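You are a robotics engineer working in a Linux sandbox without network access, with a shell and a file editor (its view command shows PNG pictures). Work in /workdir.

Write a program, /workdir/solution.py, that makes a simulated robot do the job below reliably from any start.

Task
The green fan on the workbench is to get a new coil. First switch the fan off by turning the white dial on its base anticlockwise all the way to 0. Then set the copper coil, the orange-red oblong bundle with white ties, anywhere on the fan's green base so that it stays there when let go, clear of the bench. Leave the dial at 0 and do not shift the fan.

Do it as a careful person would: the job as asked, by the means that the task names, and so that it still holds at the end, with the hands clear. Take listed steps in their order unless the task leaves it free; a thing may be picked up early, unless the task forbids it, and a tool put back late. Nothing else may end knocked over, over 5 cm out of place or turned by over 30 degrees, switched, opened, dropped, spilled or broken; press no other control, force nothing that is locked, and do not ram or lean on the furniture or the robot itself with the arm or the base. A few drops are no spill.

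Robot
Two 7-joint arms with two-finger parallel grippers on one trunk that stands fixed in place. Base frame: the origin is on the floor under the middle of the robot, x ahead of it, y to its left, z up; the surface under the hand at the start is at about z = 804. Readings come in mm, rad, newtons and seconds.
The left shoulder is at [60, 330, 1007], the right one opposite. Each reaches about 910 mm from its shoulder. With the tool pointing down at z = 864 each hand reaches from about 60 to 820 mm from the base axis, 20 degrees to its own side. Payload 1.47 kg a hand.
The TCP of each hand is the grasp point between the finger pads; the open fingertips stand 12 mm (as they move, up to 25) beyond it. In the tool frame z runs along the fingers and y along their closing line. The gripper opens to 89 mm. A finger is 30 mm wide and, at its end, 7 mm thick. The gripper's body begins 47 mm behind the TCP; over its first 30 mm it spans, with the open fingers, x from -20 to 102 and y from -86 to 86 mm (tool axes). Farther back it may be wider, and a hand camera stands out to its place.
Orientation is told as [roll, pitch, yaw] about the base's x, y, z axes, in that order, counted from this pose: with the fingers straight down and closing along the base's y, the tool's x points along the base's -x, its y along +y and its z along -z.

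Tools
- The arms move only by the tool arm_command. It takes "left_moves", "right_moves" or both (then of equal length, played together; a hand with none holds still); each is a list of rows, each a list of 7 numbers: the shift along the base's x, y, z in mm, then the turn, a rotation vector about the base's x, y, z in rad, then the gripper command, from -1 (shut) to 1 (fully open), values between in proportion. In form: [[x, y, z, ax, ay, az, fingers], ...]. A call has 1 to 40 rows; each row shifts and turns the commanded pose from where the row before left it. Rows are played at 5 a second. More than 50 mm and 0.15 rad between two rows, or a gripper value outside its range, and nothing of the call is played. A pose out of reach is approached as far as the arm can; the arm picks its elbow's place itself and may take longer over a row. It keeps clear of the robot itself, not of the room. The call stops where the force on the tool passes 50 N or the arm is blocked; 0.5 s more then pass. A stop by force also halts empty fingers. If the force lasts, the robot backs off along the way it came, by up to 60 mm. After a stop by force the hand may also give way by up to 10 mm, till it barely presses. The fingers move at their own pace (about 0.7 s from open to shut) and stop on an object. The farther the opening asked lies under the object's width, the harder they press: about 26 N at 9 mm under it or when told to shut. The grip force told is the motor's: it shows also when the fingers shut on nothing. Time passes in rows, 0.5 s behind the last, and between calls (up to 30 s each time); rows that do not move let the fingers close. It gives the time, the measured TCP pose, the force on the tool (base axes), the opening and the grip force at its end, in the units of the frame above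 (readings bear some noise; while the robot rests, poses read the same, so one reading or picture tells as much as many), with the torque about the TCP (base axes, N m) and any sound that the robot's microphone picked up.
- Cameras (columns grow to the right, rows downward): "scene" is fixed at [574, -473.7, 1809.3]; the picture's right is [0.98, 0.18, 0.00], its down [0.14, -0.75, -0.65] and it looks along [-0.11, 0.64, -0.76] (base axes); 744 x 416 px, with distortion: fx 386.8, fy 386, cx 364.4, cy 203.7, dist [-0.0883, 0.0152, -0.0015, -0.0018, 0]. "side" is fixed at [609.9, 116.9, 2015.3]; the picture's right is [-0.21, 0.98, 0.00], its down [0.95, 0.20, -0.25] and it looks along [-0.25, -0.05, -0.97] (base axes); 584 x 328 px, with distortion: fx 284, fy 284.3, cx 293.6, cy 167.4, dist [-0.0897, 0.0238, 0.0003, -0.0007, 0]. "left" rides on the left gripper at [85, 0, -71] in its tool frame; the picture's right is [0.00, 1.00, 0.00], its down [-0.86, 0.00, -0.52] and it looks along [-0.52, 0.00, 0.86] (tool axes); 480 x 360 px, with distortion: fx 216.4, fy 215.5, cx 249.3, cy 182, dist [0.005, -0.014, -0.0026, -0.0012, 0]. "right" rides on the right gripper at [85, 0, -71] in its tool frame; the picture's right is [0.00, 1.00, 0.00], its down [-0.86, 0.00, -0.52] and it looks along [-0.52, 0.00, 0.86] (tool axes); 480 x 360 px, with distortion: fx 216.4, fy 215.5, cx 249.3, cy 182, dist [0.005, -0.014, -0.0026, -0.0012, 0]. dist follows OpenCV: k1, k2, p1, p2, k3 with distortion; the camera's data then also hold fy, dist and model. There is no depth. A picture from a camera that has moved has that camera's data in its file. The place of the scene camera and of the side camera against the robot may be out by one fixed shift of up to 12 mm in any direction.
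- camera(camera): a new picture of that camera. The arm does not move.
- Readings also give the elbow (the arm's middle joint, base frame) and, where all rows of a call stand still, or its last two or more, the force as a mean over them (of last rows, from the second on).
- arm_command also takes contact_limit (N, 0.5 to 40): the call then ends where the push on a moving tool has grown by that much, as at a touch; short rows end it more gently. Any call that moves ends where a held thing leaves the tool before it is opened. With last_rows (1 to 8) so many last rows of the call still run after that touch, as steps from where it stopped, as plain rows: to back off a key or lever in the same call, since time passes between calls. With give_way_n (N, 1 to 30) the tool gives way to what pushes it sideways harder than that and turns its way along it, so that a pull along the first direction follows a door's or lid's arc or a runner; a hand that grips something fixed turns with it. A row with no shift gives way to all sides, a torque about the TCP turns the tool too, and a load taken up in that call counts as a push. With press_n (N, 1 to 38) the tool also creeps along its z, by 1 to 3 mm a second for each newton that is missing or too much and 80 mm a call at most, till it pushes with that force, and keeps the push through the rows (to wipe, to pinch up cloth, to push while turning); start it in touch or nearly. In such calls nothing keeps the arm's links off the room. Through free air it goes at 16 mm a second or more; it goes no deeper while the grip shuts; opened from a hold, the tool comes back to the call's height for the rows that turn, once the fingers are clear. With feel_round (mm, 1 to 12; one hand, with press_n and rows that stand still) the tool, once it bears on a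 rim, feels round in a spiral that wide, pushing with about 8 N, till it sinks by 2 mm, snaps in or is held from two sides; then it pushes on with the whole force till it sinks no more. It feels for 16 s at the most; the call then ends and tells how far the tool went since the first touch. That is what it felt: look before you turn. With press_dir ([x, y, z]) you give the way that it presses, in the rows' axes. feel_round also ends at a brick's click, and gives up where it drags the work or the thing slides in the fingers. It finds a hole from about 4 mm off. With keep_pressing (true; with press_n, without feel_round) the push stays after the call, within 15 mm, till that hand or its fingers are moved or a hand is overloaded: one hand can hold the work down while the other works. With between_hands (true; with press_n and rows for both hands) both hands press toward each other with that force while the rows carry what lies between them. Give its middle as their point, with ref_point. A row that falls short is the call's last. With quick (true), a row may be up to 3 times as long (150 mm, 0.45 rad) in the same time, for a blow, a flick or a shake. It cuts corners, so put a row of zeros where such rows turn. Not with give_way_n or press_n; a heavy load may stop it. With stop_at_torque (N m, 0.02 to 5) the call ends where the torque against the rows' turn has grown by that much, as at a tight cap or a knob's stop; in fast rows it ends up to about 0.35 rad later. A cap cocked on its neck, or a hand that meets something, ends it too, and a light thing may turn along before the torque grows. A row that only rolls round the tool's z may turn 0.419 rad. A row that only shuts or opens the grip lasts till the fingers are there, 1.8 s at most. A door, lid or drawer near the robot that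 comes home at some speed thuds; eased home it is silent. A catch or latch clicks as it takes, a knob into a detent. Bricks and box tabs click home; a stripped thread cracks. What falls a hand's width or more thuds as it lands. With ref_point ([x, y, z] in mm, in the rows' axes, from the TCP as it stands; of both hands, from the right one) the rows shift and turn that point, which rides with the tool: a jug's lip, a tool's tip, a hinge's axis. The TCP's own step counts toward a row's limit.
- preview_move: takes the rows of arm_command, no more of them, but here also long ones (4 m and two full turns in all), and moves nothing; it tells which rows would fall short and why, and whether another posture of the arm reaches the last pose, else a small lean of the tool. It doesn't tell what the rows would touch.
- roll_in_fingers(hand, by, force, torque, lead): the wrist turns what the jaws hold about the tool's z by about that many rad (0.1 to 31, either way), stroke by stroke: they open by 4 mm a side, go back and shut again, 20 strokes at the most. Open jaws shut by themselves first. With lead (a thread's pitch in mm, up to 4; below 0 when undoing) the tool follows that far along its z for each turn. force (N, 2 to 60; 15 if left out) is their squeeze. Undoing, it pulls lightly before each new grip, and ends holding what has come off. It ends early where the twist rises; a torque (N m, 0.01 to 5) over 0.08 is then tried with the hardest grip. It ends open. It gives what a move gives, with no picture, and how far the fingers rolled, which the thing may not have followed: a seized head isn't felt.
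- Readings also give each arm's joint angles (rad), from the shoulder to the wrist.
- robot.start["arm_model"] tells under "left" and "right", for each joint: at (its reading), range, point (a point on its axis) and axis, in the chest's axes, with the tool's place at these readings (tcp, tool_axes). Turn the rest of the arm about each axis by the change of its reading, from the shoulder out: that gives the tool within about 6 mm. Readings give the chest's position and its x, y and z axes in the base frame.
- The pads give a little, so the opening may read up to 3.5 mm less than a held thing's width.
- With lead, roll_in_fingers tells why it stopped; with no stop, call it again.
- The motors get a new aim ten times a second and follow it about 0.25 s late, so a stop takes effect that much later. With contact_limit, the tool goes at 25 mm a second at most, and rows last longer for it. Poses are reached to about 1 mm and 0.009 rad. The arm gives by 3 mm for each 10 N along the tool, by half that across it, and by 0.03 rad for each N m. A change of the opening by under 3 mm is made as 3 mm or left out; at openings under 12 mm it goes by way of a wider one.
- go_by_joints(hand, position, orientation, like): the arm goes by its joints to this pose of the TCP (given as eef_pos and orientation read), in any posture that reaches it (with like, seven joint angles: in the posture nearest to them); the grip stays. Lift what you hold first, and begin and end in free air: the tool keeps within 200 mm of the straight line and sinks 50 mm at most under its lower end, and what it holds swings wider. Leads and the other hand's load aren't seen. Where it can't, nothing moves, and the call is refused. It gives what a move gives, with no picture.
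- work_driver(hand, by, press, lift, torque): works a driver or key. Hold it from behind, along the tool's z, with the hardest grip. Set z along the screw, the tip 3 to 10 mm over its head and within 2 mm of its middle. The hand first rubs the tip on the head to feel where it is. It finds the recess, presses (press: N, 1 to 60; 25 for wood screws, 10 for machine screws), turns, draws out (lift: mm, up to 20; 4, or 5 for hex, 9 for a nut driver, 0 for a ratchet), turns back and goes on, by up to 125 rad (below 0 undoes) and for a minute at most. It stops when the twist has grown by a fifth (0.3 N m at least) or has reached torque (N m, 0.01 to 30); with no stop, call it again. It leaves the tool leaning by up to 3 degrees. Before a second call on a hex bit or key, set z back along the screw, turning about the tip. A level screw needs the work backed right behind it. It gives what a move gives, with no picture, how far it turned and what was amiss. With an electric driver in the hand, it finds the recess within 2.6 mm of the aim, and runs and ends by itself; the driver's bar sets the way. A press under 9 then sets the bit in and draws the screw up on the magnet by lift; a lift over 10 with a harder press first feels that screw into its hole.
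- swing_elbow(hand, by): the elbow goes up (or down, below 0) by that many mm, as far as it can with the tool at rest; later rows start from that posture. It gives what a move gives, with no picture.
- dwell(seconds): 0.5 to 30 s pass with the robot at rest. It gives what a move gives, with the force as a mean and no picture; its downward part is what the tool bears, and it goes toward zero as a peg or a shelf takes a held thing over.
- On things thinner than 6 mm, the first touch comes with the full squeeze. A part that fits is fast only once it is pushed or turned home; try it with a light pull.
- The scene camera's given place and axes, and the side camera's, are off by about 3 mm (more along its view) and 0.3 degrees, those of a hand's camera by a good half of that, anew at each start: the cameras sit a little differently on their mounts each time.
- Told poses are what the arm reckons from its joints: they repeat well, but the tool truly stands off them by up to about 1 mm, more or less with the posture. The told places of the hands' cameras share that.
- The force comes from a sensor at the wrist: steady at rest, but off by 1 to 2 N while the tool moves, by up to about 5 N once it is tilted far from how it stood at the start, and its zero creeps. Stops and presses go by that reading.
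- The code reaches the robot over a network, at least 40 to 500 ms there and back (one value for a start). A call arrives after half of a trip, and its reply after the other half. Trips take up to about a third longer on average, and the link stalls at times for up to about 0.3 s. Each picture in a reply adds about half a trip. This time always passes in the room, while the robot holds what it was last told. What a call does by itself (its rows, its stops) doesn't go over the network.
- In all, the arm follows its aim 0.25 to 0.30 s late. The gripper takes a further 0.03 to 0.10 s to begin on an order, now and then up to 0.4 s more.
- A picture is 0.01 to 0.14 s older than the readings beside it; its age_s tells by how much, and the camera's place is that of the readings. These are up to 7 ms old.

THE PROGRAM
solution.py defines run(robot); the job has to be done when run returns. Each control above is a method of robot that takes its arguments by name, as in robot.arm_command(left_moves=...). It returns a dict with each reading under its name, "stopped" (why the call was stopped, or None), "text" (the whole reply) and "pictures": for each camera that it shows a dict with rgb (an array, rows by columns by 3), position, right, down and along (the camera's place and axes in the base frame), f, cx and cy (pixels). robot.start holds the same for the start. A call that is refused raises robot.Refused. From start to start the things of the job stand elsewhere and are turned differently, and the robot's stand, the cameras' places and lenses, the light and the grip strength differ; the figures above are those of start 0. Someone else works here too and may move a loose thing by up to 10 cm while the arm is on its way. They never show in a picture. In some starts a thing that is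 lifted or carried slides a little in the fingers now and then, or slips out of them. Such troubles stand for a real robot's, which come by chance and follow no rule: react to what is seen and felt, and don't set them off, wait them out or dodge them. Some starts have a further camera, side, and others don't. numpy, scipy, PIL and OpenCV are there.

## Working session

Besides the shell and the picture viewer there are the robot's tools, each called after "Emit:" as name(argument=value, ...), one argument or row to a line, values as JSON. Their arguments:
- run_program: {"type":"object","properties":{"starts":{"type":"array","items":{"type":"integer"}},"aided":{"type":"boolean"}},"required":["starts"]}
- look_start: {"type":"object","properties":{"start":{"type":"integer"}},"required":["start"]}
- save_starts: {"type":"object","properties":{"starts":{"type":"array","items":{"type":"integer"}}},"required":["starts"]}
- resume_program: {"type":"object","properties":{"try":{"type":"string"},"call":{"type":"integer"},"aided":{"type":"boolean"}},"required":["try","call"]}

Start 0 reads:
clock: 0.0
left_eef_pos: [294.3, 126.5, 1359.6]
left_orientation: [-0.002, 0.0, 0.0]
left_wrist_force: [0.0, 0.0, 0.0]
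left_wrist_torque: [0.0, 0.0, 0.0]
left_width: 88.8
left_grip_force: 0.0
left_joint angles: [0.618, 0.056, 0.112, 0.656, -0.009, 2.428, -2.421]
left_elbow: [113.0, 286.1, 1297.0]
right_eef_pos: [294.7, -124.2, 1359.7]
right_orientation: [0.0, -0.002, 0.003]
right_wrist_force: [0.0, 0.0, 0.0]
right_wrist_torque: [0.0, 0.0, 0.0]
right_width: 88.8
right_grip_force: 0.1
right_joint angles: [0.817, 0.068, -0.113, 0.641, 0.01, 2.433, -2.435]
right_elbow: [112.9, -281.9, 1295.9]
chest position: [-0.1, 0.2, 1007.2]
chest axes: [[1.0, -0.0001, 0.0], [0.0001, 1.0, 0.0], [0.0, 0.0, 1.0]]
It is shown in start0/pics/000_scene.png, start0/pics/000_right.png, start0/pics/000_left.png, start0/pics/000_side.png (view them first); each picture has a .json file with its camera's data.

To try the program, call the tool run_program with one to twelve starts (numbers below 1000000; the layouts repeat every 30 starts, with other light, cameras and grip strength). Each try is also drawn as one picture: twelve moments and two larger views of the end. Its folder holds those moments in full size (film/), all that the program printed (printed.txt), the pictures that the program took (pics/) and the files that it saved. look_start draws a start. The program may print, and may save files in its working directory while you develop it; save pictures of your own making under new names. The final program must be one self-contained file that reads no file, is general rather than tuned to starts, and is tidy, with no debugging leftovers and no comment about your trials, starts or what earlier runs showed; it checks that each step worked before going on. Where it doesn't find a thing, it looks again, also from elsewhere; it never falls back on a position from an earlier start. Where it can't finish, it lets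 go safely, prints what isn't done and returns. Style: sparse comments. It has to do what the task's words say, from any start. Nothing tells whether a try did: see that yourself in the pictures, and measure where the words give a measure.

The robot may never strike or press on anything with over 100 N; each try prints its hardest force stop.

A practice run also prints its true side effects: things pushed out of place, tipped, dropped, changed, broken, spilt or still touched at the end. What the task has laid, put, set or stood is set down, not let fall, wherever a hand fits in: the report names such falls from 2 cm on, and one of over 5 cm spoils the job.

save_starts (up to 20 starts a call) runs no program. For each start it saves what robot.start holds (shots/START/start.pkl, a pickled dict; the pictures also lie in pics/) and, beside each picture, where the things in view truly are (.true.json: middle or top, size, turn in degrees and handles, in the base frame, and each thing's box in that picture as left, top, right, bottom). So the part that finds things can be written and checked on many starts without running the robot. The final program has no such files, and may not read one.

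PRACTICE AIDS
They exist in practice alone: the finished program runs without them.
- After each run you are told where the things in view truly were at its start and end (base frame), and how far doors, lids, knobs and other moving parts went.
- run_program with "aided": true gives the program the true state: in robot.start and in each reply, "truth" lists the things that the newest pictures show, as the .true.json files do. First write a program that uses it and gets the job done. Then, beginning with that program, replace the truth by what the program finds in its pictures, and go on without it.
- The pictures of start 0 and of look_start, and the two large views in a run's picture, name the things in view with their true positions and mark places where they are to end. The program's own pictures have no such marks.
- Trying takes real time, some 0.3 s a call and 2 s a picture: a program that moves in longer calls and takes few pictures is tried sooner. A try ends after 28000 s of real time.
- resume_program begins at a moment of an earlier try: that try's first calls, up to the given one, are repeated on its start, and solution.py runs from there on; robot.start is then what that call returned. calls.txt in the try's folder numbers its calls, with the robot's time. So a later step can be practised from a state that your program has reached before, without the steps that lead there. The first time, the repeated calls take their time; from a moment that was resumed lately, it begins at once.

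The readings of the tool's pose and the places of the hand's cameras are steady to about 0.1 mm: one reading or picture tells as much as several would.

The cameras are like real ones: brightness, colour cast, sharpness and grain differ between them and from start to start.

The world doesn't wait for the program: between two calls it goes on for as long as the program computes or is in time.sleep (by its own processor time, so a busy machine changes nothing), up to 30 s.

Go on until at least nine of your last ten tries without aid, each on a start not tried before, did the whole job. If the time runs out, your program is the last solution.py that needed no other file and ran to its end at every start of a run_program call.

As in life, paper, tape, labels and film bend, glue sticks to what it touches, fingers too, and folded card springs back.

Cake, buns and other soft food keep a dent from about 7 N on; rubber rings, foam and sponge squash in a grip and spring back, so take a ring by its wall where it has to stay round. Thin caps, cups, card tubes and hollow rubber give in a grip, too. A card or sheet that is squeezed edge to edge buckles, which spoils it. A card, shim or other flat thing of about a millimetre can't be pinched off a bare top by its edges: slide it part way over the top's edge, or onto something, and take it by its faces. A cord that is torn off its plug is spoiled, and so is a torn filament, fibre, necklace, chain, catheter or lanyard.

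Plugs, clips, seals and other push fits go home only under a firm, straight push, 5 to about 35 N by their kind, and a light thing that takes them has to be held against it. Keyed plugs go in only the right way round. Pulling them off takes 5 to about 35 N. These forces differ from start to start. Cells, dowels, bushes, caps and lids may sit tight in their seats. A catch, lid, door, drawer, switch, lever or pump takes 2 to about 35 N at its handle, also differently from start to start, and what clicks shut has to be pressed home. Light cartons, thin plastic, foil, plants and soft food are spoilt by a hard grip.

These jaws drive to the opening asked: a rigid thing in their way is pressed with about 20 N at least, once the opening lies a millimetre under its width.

```bash
cd /workdir; ls -laR . | head -50; cat start0/pics/*.json; nproc; python3 -c "import cv2,scipy,numpy;print(cv2.__version__,scipy.__version__,numpy.__version__)"; pip list 2>/dev/null
```

```text
.:
total 16
drwxr-xr-x  4 agent agent 4096 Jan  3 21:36 .
drwxr-xr-x 22 root  root  4096 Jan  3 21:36 ..
drwxr-xr-x  2 agent agent 4096 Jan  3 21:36 pics
drwxr-xr-x  3 agent agent 4096 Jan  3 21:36 start0

./pics:
total 8
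drwxr-xr-x 2 agent agent 4096 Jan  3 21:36 .
drwxr-xr-x 4 agent agent 4096 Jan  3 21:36 ..

./start0:
total 12
drwxr-xr-x 3 agent agent 4096 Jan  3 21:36 .
drwxr-xr-x 4 agent agent 4096 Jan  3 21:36 ..
drwxr-xr-x 2 agent agent 4096 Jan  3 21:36 pics

./start0/pics:
total 1288
drwxr-xr-x 2 agent agent   4096 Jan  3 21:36 .
drwxr-xr-x 3 agent agent   4096 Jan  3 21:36 ..
-rw-r--r-- 1 agent agent    267 Jan  1  1970 000_left.json
-rw-r--r-- 1 agent agent 284976 Jan  1  1970 000_left.png
-rw-r--r-- 1 agent agent    273 Jan  1  1970 000_right.json
-rw-r--r-- 1 agent agent 250376 Jan  1  1970 000_right.png
-rw-r--r-- 1 agent agent    275 Jan  1  1970 000_scene.json
-rw-r--r-- 1 agent agent 443753 Jan  1  1970 000_scene.png
-rw-r--r-- 1 agent agent    274 Jan  1  1970 000_side.json
-rw-r--r-- 1 agent agent 303749 Jan  1  1970 000_side.png
{"position": [208.2, 125.5, 1430.4], "right": [0.0013, 1.0, -0.0023], "down": [0.855, 0.0, 0.5187], "along": [0.5187, -0.0027, -0.855], "f": 216.4, "cx": 249.3, "cy": 182.0, "fy": 215.5, "dist": [0.005, -0.014, -0.0026, -0.0012, 0], "model": "radial", "age_s": 0.046}{"position": [209.4, -126.3, 1430.5], "right": [-0.0034, 1.0, -0.0004], "down": [0.8546, 0.0031, 0.5194], "along": [0.5194, 0.0014, -0.8546], "f": 216.4, "cx": 249.3, "cy": 182.0, "fy": 215.5, "dist": [0.005, -0.014, -0.0026, -0.0012, 0], "model": "radial", "age_s": 0.038}{"position": [574.0, -473.7, 1809.3], "right": [0.9842, 0.1772, 0.0], "down": [0.135, -0.7499, -0.6476], "along": [-0.1147, 0.6374, -0.7619], "f": 386.8, "cx": 364.4, "cy": 203.7, "fy": 386.0, "dist": [-0.0883, 0.0152, -0.0015, -0.0018, 0], "model": "radial", "age_s": 0.089}{"position": [609.9, 116.9, 2015.3], "right": [-0.2106, 0.9776, 0.0], "down": [0.946, 0.2038, -0.2519], "along": [-0.2463, -0.0531, -0.9677],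 "f": 284.0, "cx": 293.6, "cy": 167.4, "fy": 284.3, "dist": [-0.0897, 0.0238, 0.0003, -0.0007, 0], "model": "radial", "age_s": 0.085}2
4.12.0 1.16.1 2.3.5
```

View /workdir/start0/pics/000_scene.png

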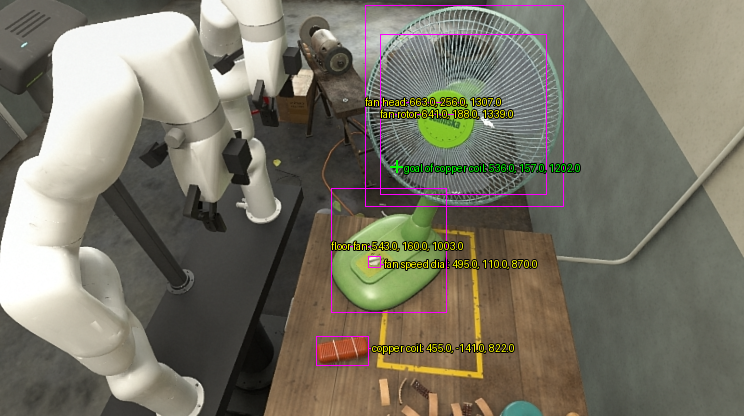

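View /workdir/start0/pics/000_right.png

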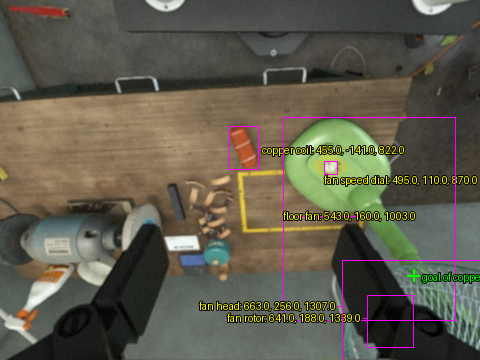

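View /workdir/start0/pics/000_left.png

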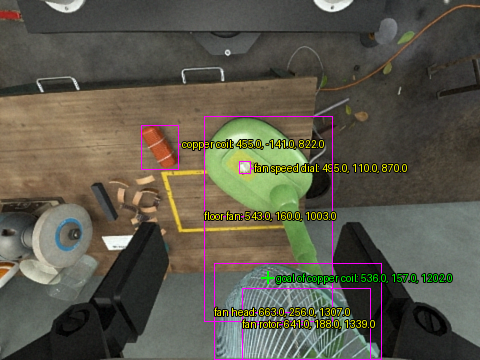

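View /workdir/start0/pics/000_side.png

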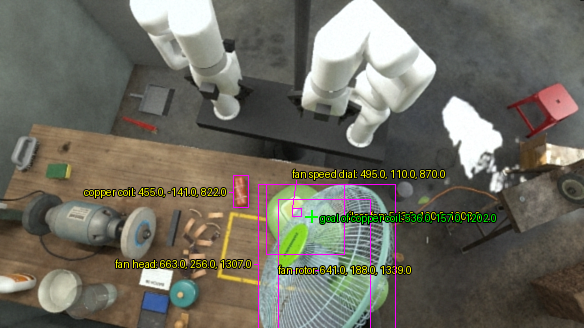

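Emit:
save_starts(
  starts=[0,1,2,3,4,5,6,7,8,9,10,11,12,13,14,15,16,17,18,19],
)

```text
shots/0: start.pkl, pics/000_scene.true.json, pics/000_right.true.json, pics/000_left.true.json, pics/000_side.true.json
shots/1: start.pkl, pics/000_scene.true.json, pics/000_right.true.json, pics/000_left.true.json, pics/000_side.true.json
shots/2: start.pkl, pics/000_scene.true.json, pics/000_right.true.json, pics/000_left.true.json, pics/000_side.true.json
shots/3: start.pkl, pics/000_scene.true.json, pics/000_right.true.json, pics/000_left.true.json, pics/000_side.true.json
shots/4: start.pkl, pics/000_scene.true.json, pics/000_right.true.json, pics/000_left.true.json, pics/000_side.true.json
shots/5: start.pkl, pics/000_scene.true.json, pics/000_right.true.json, pics/000_left.true.json, pics/000_side.true.json
shots/6: start.pkl, pics/000_scene.true.json, pics/000_right.true.json, pics/000_left.true.json, pics/000_side.true.json
shots/7: start.pkl, pics/000_scene.true.json, pics/000_right.true.json, pics/000_left.true.json, pics/000_side.true.json
shots/8: start.pkl, pics/000_scene.true.json, pics/000_right.true.json, pics/000_left.true.json, pics/000_side.true.json
shots/9: start.pkl, pics/000_scene.true.json, pics/000_right.true.json, pics/000_left.true.json, pics/000_side.true.json
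shots/10: start.pkl, pics/000_scene.true.json, pics/000_right.true.json, pics/000_left.true.json, pics/000_side.true.json
shots/11: start.pkl, pics/000_scene.true.json, pics/000_right.true.json, pics/000_left.true.json, pics/000_side.true.json
shots/12: start.pkl, pics/000_scene.true.json, pics/000_right.true.json, pics/000_left.true.json, pics/000_side.true.json
shots/13: start.pkl, pics/000_scene.true.json, pics/000_right.true.json, pics/000_left.true.json, pics/000_side.true.json
shots/14: start.pkl, pics/000_scene.true.json, pics/000_right.true.json, pics/000_left.true.json, pics/000_side.true.json
shots/15: start.pkl, pics/000_scene.true.json, pics/000_right.true.json, pics/000_left.true.json, pics/000_side.true.json
shots/16: start.pkl, pics/000_scene.true.json, pics/000_right.true.json, pics/000_left.true.json, pics/000_side.true.json
shots/17: start.pkl, pics/000_scene.true.json, pics/000_right.true.json, pics/000_left.true.json, pics/000_side.true.json
shots/18: start.pkl, pics/000_scene.true.json, pics/000_right.true.json, pics/000_left.true.json, pics/000_side.true.json
shots/19: start.pkl, pics/000_scene.true.json, pics/000_right.true.json, pics/000_left.true.json, pics/000_side.true.json
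```

Emit:
save_starts(
  starts=[20,21,22,23,24,25,26,27,28,29,30,31,32,33,34,35,36,37,38,39],
)

```text
shots/20: start.pkl, pics/000_scene.true.json, pics/000_right.true.json, pics/000_left.true.json, pics/000_side.true.json
shots/21: start.pkl, pics/000_scene.true.json, pics/000_right.true.json, pics/000_left.true.json, pics/000_side.true.json
shots/22: start.pkl, pics/000_scene.true.json, pics/000_right.true.json, pics/000_left.true.json, pics/000_side.true.json
shots/23: start.pkl, pics/000_scene.true.json, pics/000_right.true.json, pics/000_left.true.json, pics/000_side.true.json
shots/24: start.pkl, pics/000_scene.true.json, pics/000_right.true.json, pics/000_left.true.json, pics/000_side.true.json
shots/25: start.pkl, pics/000_scene.true.json, pics/000_right.true.json, pics/000_left.true.json, pics/000_side.true.json
shots/26: start.pkl, pics/000_scene.true.json, pics/000_right.true.json, pics/000_left.true.json, pics/000_side.true.json
shots/27: start.pkl, pics/000_scene.true.json, pics/000_right.true.json, pics/000_left.true.json, pics/000_side.true.json
shots/28: start.pkl, pics/000_scene.true.json, pics/000_right.true.json, pics/000_left.true.json, pics/000_side.true.json
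shots/29: start.pkl, pics/000_scene.true.json, pics/000_right.true.json, pics/000_left.true.json, pics/000_side.true.json
shots/30: start.pkl, pics/000_scene.true.json, pics/000_right.true.json, pics/000_left.true.json, pics/000_side.true.json
shots/31: start.pkl, pics/000_scene.true.json, pics/000_right.true.json, pics/000_left.true.json, pics/000_side.true.json
shots/32: start.pkl, pics/000_scene.true.json, pics/000_right.true.json, pics/000_left.true.json, pics/000_side.true.json
shots/33: start.pkl, pics/000_scene.true.json, pics/000_right.true.json, pics/000_left.true.json, pics/000_side.true.json
shots/34: start.pkl, pics/000_scene.true.json, pics/000_right.true.json, pics/000_left.true.json, pics/000_side.true.json
shots/35: start.pkl, pics/000_scene.true.json, pics/000_right.true.json, pics/000_left.true.json, pics/000_side.true.json
shots/36: start.pkl, pics/000_scene.true.json, pics/000_right.true.json, pics/000_left.true.json, pics/000_side.true.json
shots/37: start.pkl, pics/000_scene.true.json, pics/000_right.true.json, pics/000_left.true.json, pics/000_side.true.json
shots/38: start.pkl, pics/000_scene.true.json, pics/000_right.true.json, pics/000_left.true.json, pics/000_side.true.json
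shots/39: start.pkl, pics/000_scene.true.json, pics/000_right.true.json, pics/000_left.true.json, pics/000_side.true.json
```

```bash
cd /workdir; cat shots/0/pics/000_scene.true.json; echo; ls shots/0 shots/0/pics; python3 -c "
import pickle,pprint
d=pickle.load(open('shots/0/start.pkl','rb'))
for k,v in d.items():
    if k=='pictures':
        for c,p in v.items(): print(c,{a:(b.shape if a=='rgb' else b) for a,b in p.items()})
    else: print(k,':',v)
"
```

```text
{"time_s": 0.0, "things": [{"name": "fan speed dial", "centre": [495.0, 110.0, 870.0], "handles": [[495.0, 110.0, 876.0]], "moves": "turns", "axis": [0.0, 0.0, -1.0], "pivot": [495.0, 110.0, 864.0], "now": 80.0, "shut_open": [0.0, 120.0], "box": [368, 256, 380, 267]}, {"name": "copper coil", "centre": [455.0, -141.0, 822.0], "size": [48.0, 130.0, 36.0], "yaw": -69.0, "tilt": 0, "foot_top_z": [804.0, 840.0], "box": [316, 336, 368, 365]}, {"name": "floor fan", "centre": [543.0, 160.0, 1003.0], "size": [312.0, 370.0, 399.0], "yaw": 111.0, "tilt": 0, "foot_top_z": [804.0, 1203.0], "box": [331, 188, 446, 312]}, {"name": "fan rotor", "centre": [641.0, 188.0, 1339.0], "moves": "turns", "axis": [-0.28, -0.87, 0.41], "pivot": [641.0, 189.0, 1338.0], "now": 44766.7, "shut_open": [0.0, 360.0], "box": [380, 34, 546, 194]}, {"name": "fan head", "centre": [663.0, 256.0, 1307.0], "moves": "turns", "axis": [-0.95, 0.31, 0.0], "pivot": [673.0, 289.0, 1209.0], "now": -0.2, "shut_open": [0.0, -24.0], "box": [365, 5, 563, 206]}]}
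shots/0:
pics
start.pkl

shots/0/pics:
000_left.json
000_left.png
000_left.true.json
000_right.json
000_right.png
000_right.true.json
000_scene.json
000_scene.png
000_scene.true.json
000_side.json
000_side.png
000_side.true.json
stopped : None
text : clock: 0.0
left_eef_pos: [294.3, 126.5, 1359.6]
left_orientation: [-0.002, 0.0, 0.0]
left_wrist_force: [0.0, 0.0, 0.0]
left_wrist_torque: [0.0, 0.0, 0.0]
left_width: 88.8
left_grip_force: 0.0
left_joint angles: [0.618, 0.056, 0.112, 0.656, -0.009, 2.428, -2.421]
left_elbow: [113.0, 286.1, 1297.0]
right_eef_pos: [294.7, -124.2, 1359.7]
right_orientation: [0.0, -0.002, 0.003]
right_wrist_force: [0.0, 0.0, 0.0]
right_wrist_torque: [0.0, 0.0, 0.0]
right_width: 88.8
right_grip_force: 0.1
right_joint angles: [0.817, 0.068, -0.113, 0.641, 0.01, 2.433, -2.435]
right_elbow: [112.9, -281.9, 1295.9]
chest position: [-0.1, 0.2, 1007.2]
chest axes: [[1.0, -0.0001, 0.0], [0.0001, 1.0, 0.0], [0.0, 0.0, 1.0]]
clock : 0.0
left_eef_pos : [294.3, 126.5, 1359.6]
left_orientation : [-0.002, 0.0, 0.0]
left_wrist_force : [0.0, 0.0, 0.0]
left_wrist_torque : [0.0, 0.0, 0.0]
left_width : 88.8
left_grip_force : 0.0
left_joint angles : [0.618, 0.056, 0.112, 0.656, -0.009, 2.428, -2.421]
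left_elbow : [113.0, 286.1, 1297.0]
right_eef_pos : [294.7, -124.2, 1359.7]
right_orientation : [0.0, -0.002, 0.003]
right_wrist_force : [0.0, 0.0, 0.0]
right_wrist_torque : [0.0, 0.0, 0.0]
right_width : 88.8
right_grip_force : 0.1
right_joint angles : [0.817, 0.068, -0.113, 0.641, 0.01, 2.433, -2.435]
right_elbow : [112.9, -281.9, 1295.9]
chest position : [-0.1, 0.2, 1007.2]
chest axes : [[1.0, -0.0001, 0.0], [0.0001, 1.0, 0.0], [0.0, 0.0, 1.0]]
scene {'position': array([ 574. , -473.7, 1809.3]), 'right': array([0.9842, 0.1772, 0.    ]), 'down': array([ 0.135 , -0.7499, -0.6476]), 'along': array([-0.1147,  0.6374, -0.7619]), 'f': 386.8, 'cx': 364.4, 'cy': 203.7, 'fy': 386.0, 'dist': array([-0.0883,  0.0152, -0.0015, -0.0018,  0.    ]), 'model': 'radial', 'age_s': 0.089, 'rgb': (416, 744, 3)}
right {'position': array([ 209.4, -126.3, 1430.5]), 'right': array([-3.4e-03,  1.0e+00, -4.0e-04]), 'down': array([0.8546, 0.0031, 0.5194]), 'along': array([ 0.5194,  0.0014, -0.8546]), 'f': 216.4, 'cx': 249.3, 'cy': 182.0, 'fy': 215.5, 'dist': array([ 0.005 , -0.014 , -0.0026, -0.0012,  0.    ]), 'model': 'radial', 'age_s': 0.038, 'rgb': (360, 480, 3)}
left {'position': array([ 208.2,  125.5, 1430.4]), 'right': array([ 0.0013,  1.    , -0.0023]), 'down': array([0.855 , 0.    , 0.5187]), 'along': array([ 0.5187, -0.0027, -0.855 ]), 'f': 216.4, 'cx': 249.3, 'cy': 182.0, 'fy': 215.5, 'dist': array([ 0.005 , -0.014 , -0.0026, -0.0012,  0.    ]), 'model': 'radial', 'age_s': 0.046, 'rgb': (360, 480, 3)}
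side {'position': array([ 609.9,  116.9, 2015.3]), 'right': array([-0.2106,  0.9776,  0.    ]), 'down': array([ 0.946 ,  0.2038, -0.2519]), 'along': array([-0.2463, -0.0531, -0.9677]), 'f': 284.0, 'cx': 293.6, 'cy': 167.4, 'fy': 284.3, 'dist': array([-0.0897,  0.0238,  0.0003, -0.0007,  0.    ]), 'model': 'radial', 'age_s': 0.085, 'rgb': (328, 584, 3)}
arm_model : {'left': {'at': [0.61785, 0.05637, 0.11118, 0.65659, -0.0089, 2.42758, -2.42007], 'range': [[-3.05433, 3.05433], [-2.02458, 2.05949], [-3.05433, 3.05433], [-0.05236, 3.15905], [-3.05433, 3.05433], [-1.65806, 3.10669], [-3.05433, 3.05433]], 'point': [[60.0, 330.0, 0.0], [60.0, 330.0, 0.0], [73.4, 320.4, 292.5], [112.5, 285.5, 289.6], [237.1, 176.9, 599.4], [237.1, 176.9, 599.4], [294.2, 126.6, 502.5]], 'axis': [[0.0, 0.0, -1.0], [0.5793, 0.8151, 0.0], [-0.0459, 0.0326, -0.9984], [0.666, 0.746, -0.0062], [-0.4908, 0.4319, -0.7567], [0.6609, 0.7505, -0.0004], [-0.0008, 0.0012, 1.0]], 'slides': [False, False, False, False, False, False, False], 'tcp': [294.3, 126.4, 352.7], 'tool_axes': [[-1.0, 0.0005, -0.0008], [0.0005, 1.0, -0.0012], [0.0008, -0.0012, -1.0]]}, 'right': {'at': [0.81629, 0.06737, -0.11362, 0.64054, 0.01117, 2.43229, -2.43421], 'range': [[-3.05433, 3.05433], [-2.02458, 2.05949], [-3.05433, 3.05433], [-0.05236, 3.15905], [-3.05433, 3.05433], [-1.65806, 3.10669], [-3.05433, 3.05433]], 'point': [[60.0, -330.0, 0.0], [60.0, -330.0, 0.0], [73.5, -315.6, 292.3], [113.5, -281.8, 288.8], [236.9, -174.2, 599.5], [236.9, -174.2, 599.5], [294.6, -124.5, 502.6]], 'axis': [[0.0, 0.0, 1.0], [-0.7286, 0.6849, 0.0], [0.0461, 0.049, 0.9977], [-0.6464, 0.763, -0.0076], [0.4922, 0.4246, 0.76], [-0.6528, 0.7575, -0.0004], [0.0016, 0.0009, -1.0]], 'slides': [False, False, False, False, False, False, False], 'tcp': [294.8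, -124.3, 352.8], 'tool_axes': [[-1.0, -0.004, -0.0016], [-0.004, 1.0, 0.0009], [0.0016, 0.0009, -1.0]]}}
```

```bash
cd /workdir; cat > tab.py <<'E'
import json,pickle,glob,sys,numpy as np
def truth(s):
    T={}
    for f in glob.glob(f'shots/{s}/pics/*.true.json'):
        for t in json.load(open(f))['things']: T[t['name']]=t
    return T
if __name__=='__main__':
  for s in range(40):
    T=truth(s); d=pickle.load(open(f'shots/{s}/start.pkl','rb'))
    D=T.get('fan speed dial');C=T.get('copper coil');F=T['floor fan'];H=T['fan head'];R=T['fan rotor']
    print(s,'dial',D and (D['pivot'],D['now'],D['shut_open'][1],D['axis']),'coil',C['centre'],C['size'],C['yaw'],'fan',F['centre'],F['size'],F['yaw'],F['foot_top_z'][0],'head',H['now'],R['centre'],d['left_eef_pos'],d['chest position'][2],list(d['pictures']), set(T)-{'fan speed dial','copper coil','floor fan','fan head','fan rotor'})
E
python3 tab.py | sed 's/\.0\b//g'
```

```text
0 dial ([495, 110, 864], 80, 120, [0, 0, -1]) coil [455, -141, 822] [48, 130, 36] -69 fan [543, 160, 1003] [312, 370, 399] 111 804 head -0.2 [641, 188, 1339] [294.3, 126.5, 1359.6] 1007.2 ['scene', 'right', 'left', 'side'] set()Traceback (most recent call last):
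  File "/workdir/tab.py", line 10, in <module>
    D=T.get('fan speed dial');C=T.get('copper coil');F=T['floor fan'];H=T['fan head'];R=T['fan rotor']
                                                                        ~^^^^^^^^^^^^
KeyError: 'fan head'
```

```bash
cd /workdir; mkdir -p v; python3 -c "
import pickle,numpy as np,cv2
for cam,sz in (('scene',(496,277)),('left',(400,300)),('right',(400,300))):
  for k in range(2):
    ims=[]
    for s in range(k*16,k*16+16):
        d=pickle.load(open(f'shots/{s}/start.pkl','rb'))
        im=cv2.resize(d['pictures'][cam]['rgb'][...,::-1],sz,interpolation=cv2.INTER_AREA)
        cv2.putText(im,str(s),(5,20),0,.7,(0,255,255),2);ims.append(im)
    cv2.imwrite(f'v/{cam}{k}.png',np.vstack([np.hstack(ims[i*4:i*4+4]) for i in range(4)]))
"
```

```text
(no output)
```

View /workdir/v/scene0.png

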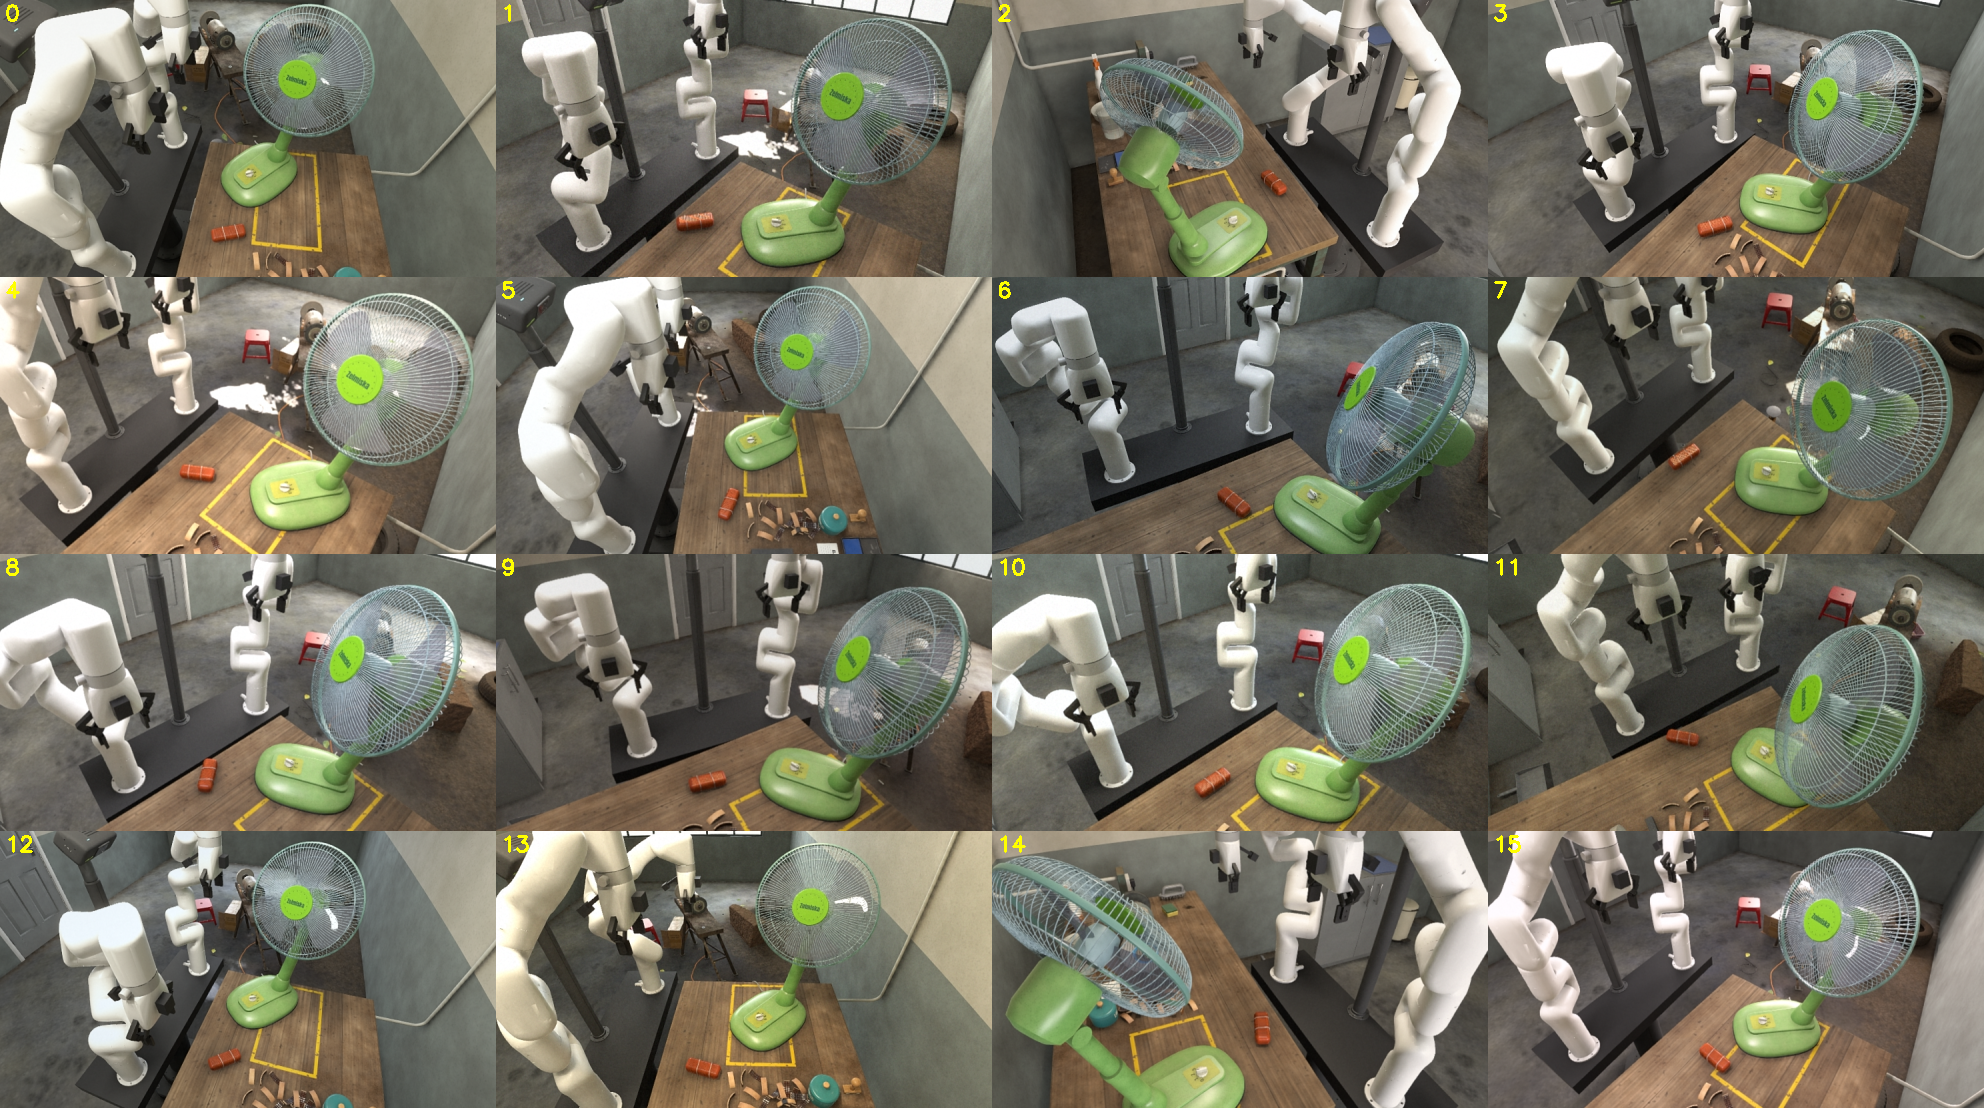

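View /workdir/v/left0.png

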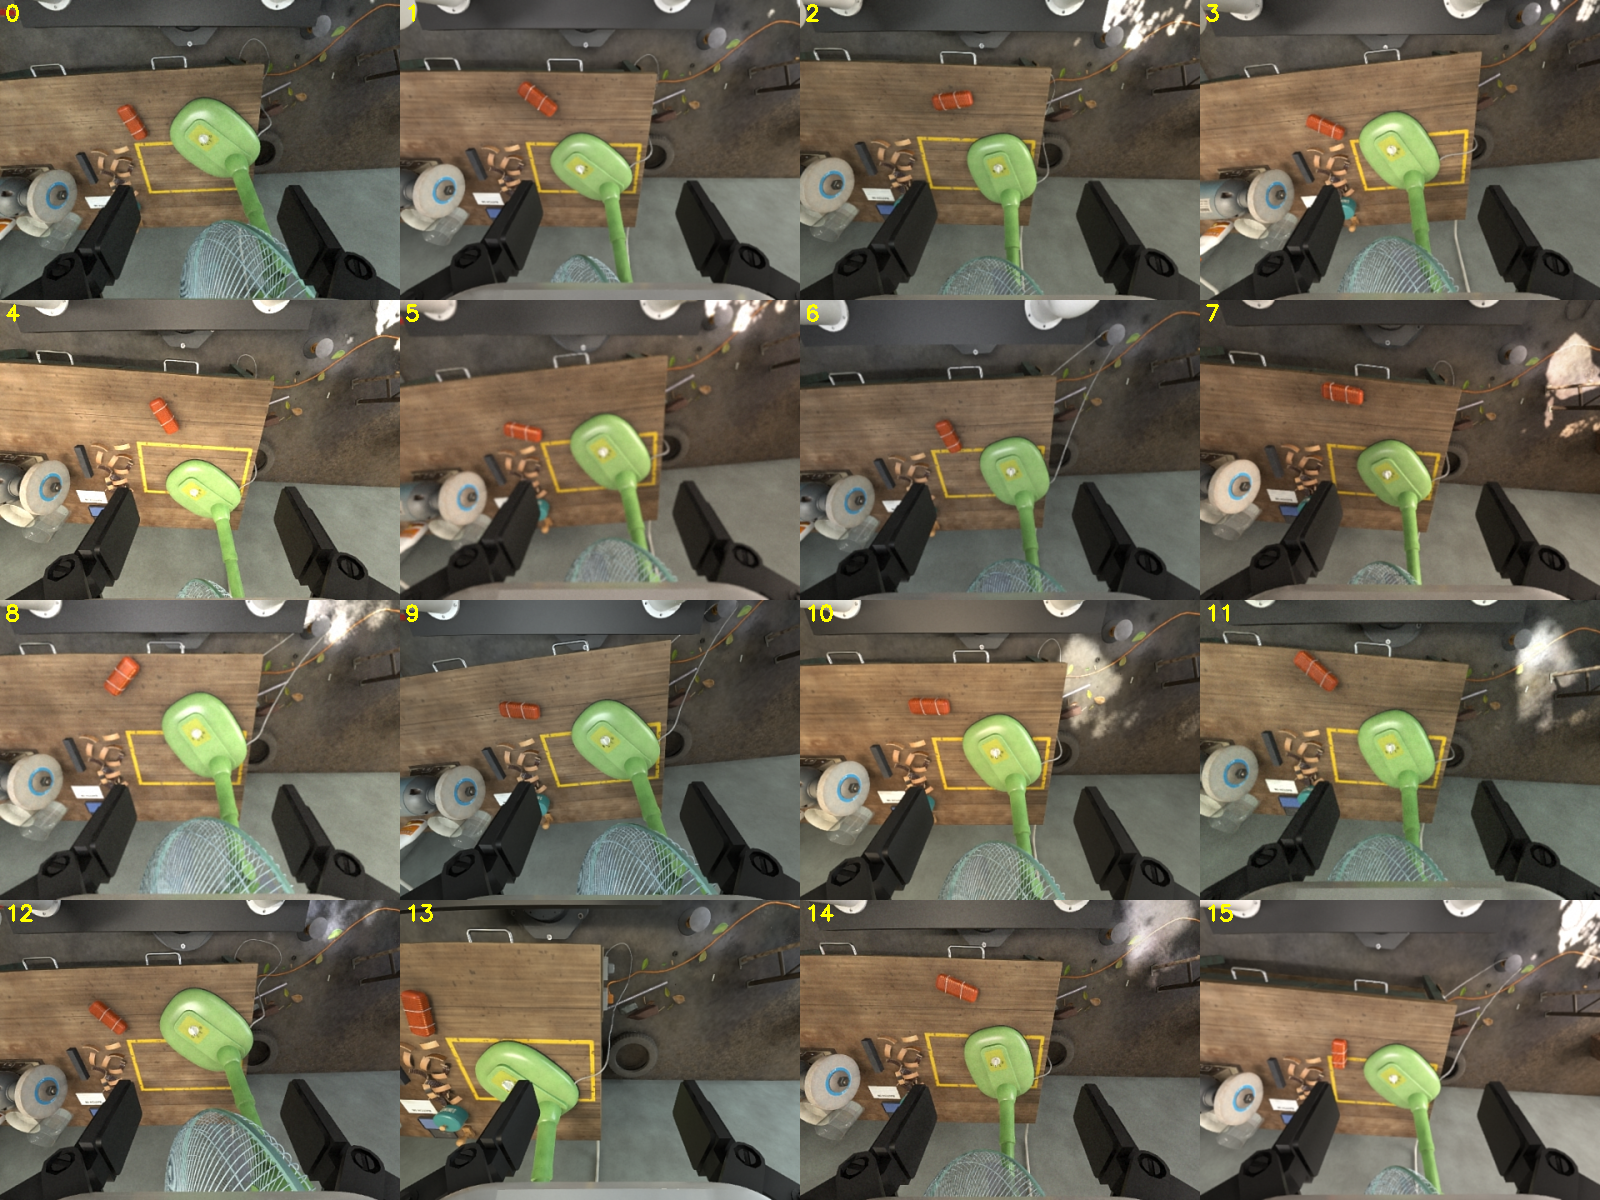

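```bash
cd /workdir; cat > tab.py <<'E'
import json,pickle,glob,sys,numpy as np
def truth(s):
    T={}
    for f in glob.glob(f'shots/{s}/pics/*.true.json'):
        for t in json.load(open(f))['things']: T[t['name']]=t
    return T
if __name__=='__main__':
  for s in range(40):
    T=truth(s); d=pickle.load(open(f'shots/{s}/start.pkl','rb'))
    D=T.get('fan speed dial');C=T.get('copper coil');F=T['floor fan'];H=T.get('fan head');R=T.get('fan rotor')
    print(s,D and (D['pivot'],D['now']),'coil',C['centre'],C['size'],C['yaw'],'fan',F['centre'],F['yaw'],F['foot_top_z'][0],'rot',R and R['centre'],np.round(d['left_eef_pos']).astype(int),round(d['chest position'][2]),len(d['pictures']))
E
python3 tab.py | sed 's/\.0\b//g; s/, /,/g'
python3 -c "
import pickle,numpy as np
from scipy.spatial.transform import Rotation as R
for s in range(0,40,3):
    d=pickle.load(open(f'shots/{s}/start.pkl','rb'))
    p=d['pictures']['left']
    M=R.from_euler('xyz',d['left_orientation']).as_matrix()@np.diag([-1,1,-1])
    print(s,p['rgb'].shape,p['f'],p['cx'],p['cy'],p['dist'],p['model'],np.round(M.T@(p['position']-d['left_eef_pos'])),np.round(M.T@p['along'],2),d['arm_model']['left']['point'][0],d['pictures']['scene']['rgb'].shape,d['pictures']['scene']['model'])
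"
```

```text
0 ([495,110,864],80) coil [455,-141,822] [48,130,36] -69 fan [543,160,1003] 111 804 rot [641,188,1339] [ 294  126 1360] 1007 4
1 ([621,32,868],80) coil [367,-94,826] [48,130,36] 137 fan [673,78,1008] 107 808 rot None [ 287  143 1364] 1007 4
2 ([607,127,868],80) coil [362,-21,826] [48,130,36] -172 fan [675,144,1007] 80 808 rot None [ 276  162 1364] 1007 4
3 ([518,105,863],80) coil [450,-133,820] [48,130,36] -29 fan [580,137,1002] 93 802 rot [681,133,1338] [ 274  166 1358] 1007 4
4 ([737,81,868],80) coil [421,-9,826] [48,130,36] 115 fan [789,127,1007] 107 808 rot None [ 288  140 1364] 1007 4
5 ([526,159,851],80) coil [470,-137,808] [48,130,36] 166 fan [586,195,990] 96 790 rot [687,196,1326] [ 269  174 1346] 1007 4
6 ([588,228,863],80) coil [460,-3,820] [48,130,36] -73 fan [654,250,1002] 83 802 rot None [ 240  212 1359] 1007 4
7 ([659,28,855],80) coil [359,-105,813] [48,130,36] 169 fan [720,60,994] 92 795 rot None [ 299  114 1351] 1007 4
8 ([458,122,862],80) coil [284,-109,820] [48,130,36] -137 fan [519,156,1002] 94 802 rot [620,154,1337] [ 279  158 1358] 1007 4
9 ([480,161,861],80) coil [388,-132,819] [48,130,36] 175 fan [531,208,1001] 107 801 rot [630,229,1336] [ 269  173 1357] 1007 4
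10 ([530,121,866],80) coil [375,-98,824] [48,130,36] -1 fan [593,150,1006] 90 806 rot [694,142,1341] [ 275  164 1362] 1007 4
11 ([542,41,859],80) coil [295,-178,817] [48,130,36] -46 fan [607,65,998] 85 799 rot [707,48,1334] [ 303  104 1354] 1007 4
12 ([450,113,858],80) coil [423,-186,816] [48,130,36] -49 fan [497,164,998] 112 798 rot [594,193,1333] [ 276  164 1355] 1007 4
13 ([628,16,863],80) coil [412,-194,821] [48,130,36] -105 fan [682,60,1003] 104 803 rot None [ 326  330 1229] 1007 4
14 ([584,97,867],80) coil [330,-20,824] [48,130,36] 157 fan [652,111,1006] 76 806 rot None [ 289  140 1362] 1007 4
15 ([656,109,864],80) coil [570,-103,821] [48,130,36] -101 fan [713,150,1003] 101 803 rot None [ 273  166 1359] 1007 4
16 ([545,119,853],80) coil [432,-200,810] [48,130,36] 61 fan [606,152,992] 93 792 rot [707,149,1328] [ 275  164 1349] 1007 4
17 ([523,149,856],80) coil [412,-110,814] [48,130,36] -18 fan [582,185,996] 96 796 rot [684,187,1331] [ 280  156 1352] 1007 4
18 ([466,202,853],80) coil [445,-113,811] [48,130,36] -180 fan [517,250,993] 109 793 rot [615,274,1328] [ 267  177 1349] 1007 4
19 ([586,80,860],80) coil [390,-174,818] [48,130,36] -148 fan [654,95,1000] 78 800 rot None [ 282  152 1356] 1007 4
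20 ([520,72,868],80) coil [486,-205,825] [48,130,36] -172 fan [587,90,1007] 80 807 rot [685,64,1343] [ 434  330 1229] 1007 4
21 ([704,59,863],80) coil [362,54,820] [48,130,36] -71 fan [757,105,1002] 106 802 rot None [ 272  168 1359] 1007 4
22 ([529,75,861],80) coil [350,-206,818] [48,130,36] -12 fan [593,101,1000] 88 800 rot [693,88,1336] [ 434  330 1230] 1007 4
23 ([418,139,869],80) coil [364,-141,827] [48,130,36] 167 fan [482,167,1009] 89 809 rot [582,155,1344] [ 273  167 1366] 1007 4
24 ([696,30,862],80) coil [489,-56,820] [48,130,36] -14 fan [761,56,1001] 87 802 rot None [ 283  150 1358] 1007 4
25 ([556,134,864],80) coil [304,-33,822] [48,130,36] 22 fan [620,163,1003] 89 804 rot None [ 267  176 1360] 1007 4
26 ([604,120,859],80) coil [465,-136,817] [48,130,36] 43 fan [625,186,999] 138 799 rot [699,254,1334] [ 291  133 1356] 1007 4
27 ([602,118,862],80) coil [433,-110,820] [48,130,36] 84 fan [663,152,1002] 94 802 rot None [ 282  152 1358] 1007 4
28 ([540,95,852],80) coil [340,-64,810] [48,130,36] -136 fan [603,123,992] 89 792 rot [704,113,1327] [ 287  143 1348] 1007 4
29 ([612,81,861],80) coil [347,-117,819] [48,130,36] 59 fan [673,114,1001] 94 801 rot None [ 293  132 1357] 1007 4
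30 ([495,110,851],80) coil [455,-141,809] [48,130,36] -69 fan [543,160,990] 111 791 rot [641,188,1326] [ 287  142 1347] 1007 4
31 ([572,83,852],80) coil [317,-44,810] [48,130,36] 137 fan [624,129,991] 107 792 rot [723,150,1327] [ 288  140 1348] 1007 4
32 ([607,127,854],80) coil [362,-21,812] [48,130,36] -172 fan [675,144,993] 80 794 rot None [ 283  151 1350] 1007 4
33 ([518,105,854],80) coil [450,-133,812] [48,130,36] -29 fan [580,137,993] 93 794 rot [681,133,1329] [ 294  128 1351] 1007 4
34 ([776,-72,861],80) coil [459,-162,818] [48,130,36] 115 fan [828,-26,1000] 107 800 rot None [ 327  330 1229] 1007 4
35 ([526,159,865],80) coil [470,-137,822] [48,130,36] 166 fan [586,195,1004] 96 804 rot [687,196,1340] [ 287  142 1361] 1007 4
36 ([588,228,853],80) coil [460,-3,811] [48,130,36] -73 fan [654,250,992] 83 793 rot None [ 244  208 1349] 1007 4
37 ([659,28,866],80) coil [359,-105,823] [48,130,36] 169 fan [720,60,1005] 92 805 rot None [ 298  119 1361] 1007 4
38 ([458,122,861],80) coil [284,-109,819] [48,130,36] -137 fan [519,156,1001] 94 801 rot [620,154,1336] [ 271  170 1357] 1007 4
39 ([480,161,863],80) coil [388,-132,820] [48,130,36] 175 fan [531,208,1002] 107 802 rot [630,229,1338] [ 280  156 1358] 1007 4
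0 (360, 480, 3) 216.4 249.3 182.0 [ 0.005  -0.014  -0.0026 -0.0012  0.    ] radial [ 86.  -1. -71.] [-0.52 -0.    0.86] [60.0, 330.0, 0.0] (416, 744, 3) radial
3 (360, 480, 3) 216.4 249.3 182.0 [ 0.005  -0.014  -0.0026 -0.0012  0.    ] radial [ 86.  -1. -71.] [-0.52 -0.    0.86] [60.0, 330.0, 0.0] (416, 744, 3) radial
6 (360, 480, 3) 216.4 249.3 182.0 [ 0.005  -0.014  -0.0026 -0.0012  0.    ] radial [ 86.  -1. -71.] [-0.52 -0.    0.86] [60.0, 330.0, 0.0] (416, 744, 3) radial
9 (360, 480, 3) 216.4 249.3 182.0 [ 0.005  -0.014  -0.0026 -0.0012  0.    ] radial [ 86.  -1. -71.] [-0.52  0.    0.86] [60.0, 330.0, 0.0] (416, 744, 3) radial
12 (360, 480, 3) 216.4 249.3 182.0 [ 0.005  -0.014  -0.0026 -0.0012  0.    ] radial [ 86.  -1. -71.] [-0.52  0.    0.86] [60.0, 330.0, 0.0] (416, 744, 3) radial
15 (360, 480, 3) 216.4 249.3 182.0 [ 0.005  -0.014  -0.0026 -0.0012  0.    ] radial [ 86.  -1. -71.] [-0.52 -0.    0.86] [60.0, 330.0, 0.0] (416, 744, 3) radial
18 (360, 480, 3) 216.4 249.3 182.0 [ 0.005  -0.014  -0.0026 -0.0012  0.    ] radial [ 86.  -1. -71.] [-0.52 -0.    0.86] [60.0, 330.0, 0.0] (416, 744, 3) radial
21 (360, 480, 3) 216.4 249.3 182.0 [ 0.005  -0.014  -0.0026 -0.0012  0.    ] radial [ 86.  -1. -71.] [-0.52 -0.    0.86] [60.0, 330.0, 0.0] (416, 744, 3) radial
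24 (360, 480, 3) 216.4 249.3 182.0 [ 0.005  -0.014  -0.0026 -0.0012  0.    ] radial [ 86.  -1. -71.] [-0.52  0.    0.86] [60.0, 330.0, 0.0] (416, 744, 3) radial
27 (360, 480, 3) 216.4 249.3 182.0 [ 0.005  -0.014  -0.0026 -0.0012  0.    ] radial [ 86.  -1. -71.] [-0.52  0.    0.86] [60.0, 330.0, 0.0] (416, 744, 3) radial
30 (360, 480, 3) 216.4 249.3 182.0 [ 0.005  -0.014  -0.0026 -0.0012  0.    ] radial [ 86.  -1. -71.] [-0.52  0.    0.86] [60.0, 330.0, 0.0] (416, 744, 3) radial
33 (360, 480, 3) 216.4 249.3 182.0 [ 0.005  -0.014  -0.0026 -0.0012  0.    ] radial [ 86.  -1. -71.] [-0.52  0.    0.86] [60.0, 330.0, 0.0] (416, 744, 3) radial
36 (360, 480, 3) 216.4 249.3 182.0 [ 0.005  -0.014  -0.0026 -0.0012  0.    ] radial [ 86.  -1. -71.] [-0.52  0.    0.86] [60.0, 330.0, 0.0] (416, 744, 3) radial
39 (360, 480, 3) 216.4 249.3 182.0 [ 0.005  -0.014  -0.0026 -0.0012  0.    ] radial [ 86.  -1. -71.] [-0.52 -0.    0.86] [60.0, 330.0, 0.0] (416, 744, 3) radial
```

```bash
cd /workdir; python3 -c "
import pickle,numpy as np,cv2,json
ims=[]
for s in (1,4,6,8,10,14):
    d=pickle.load(open(f'shots/{s}/start.pkl','rb'))
    b=[t for t in json.load(open(f'shots/{s}/pics/000_scene.true.json'))['things'] if 'dial' in t['name']][0]['box']
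    cx,cy=(b[0]+b[2])//2+15,(b[1]+b[3])//2+10
    im=cv2.getRectSubPix(d['pictures']['scene']['rgb'][...,::-1].copy(),(200,150),(cx,cy))
    ims.append(cv2.resize(im,None,fx=3,fy=3,interpolation=cv2.INTER_CUBIC))
cv2.imwrite('v/a.png',np.vstack([np.hstack(ims[:3]),np.hstack(ims[3:])]))
"
```

```text
(no output)
```

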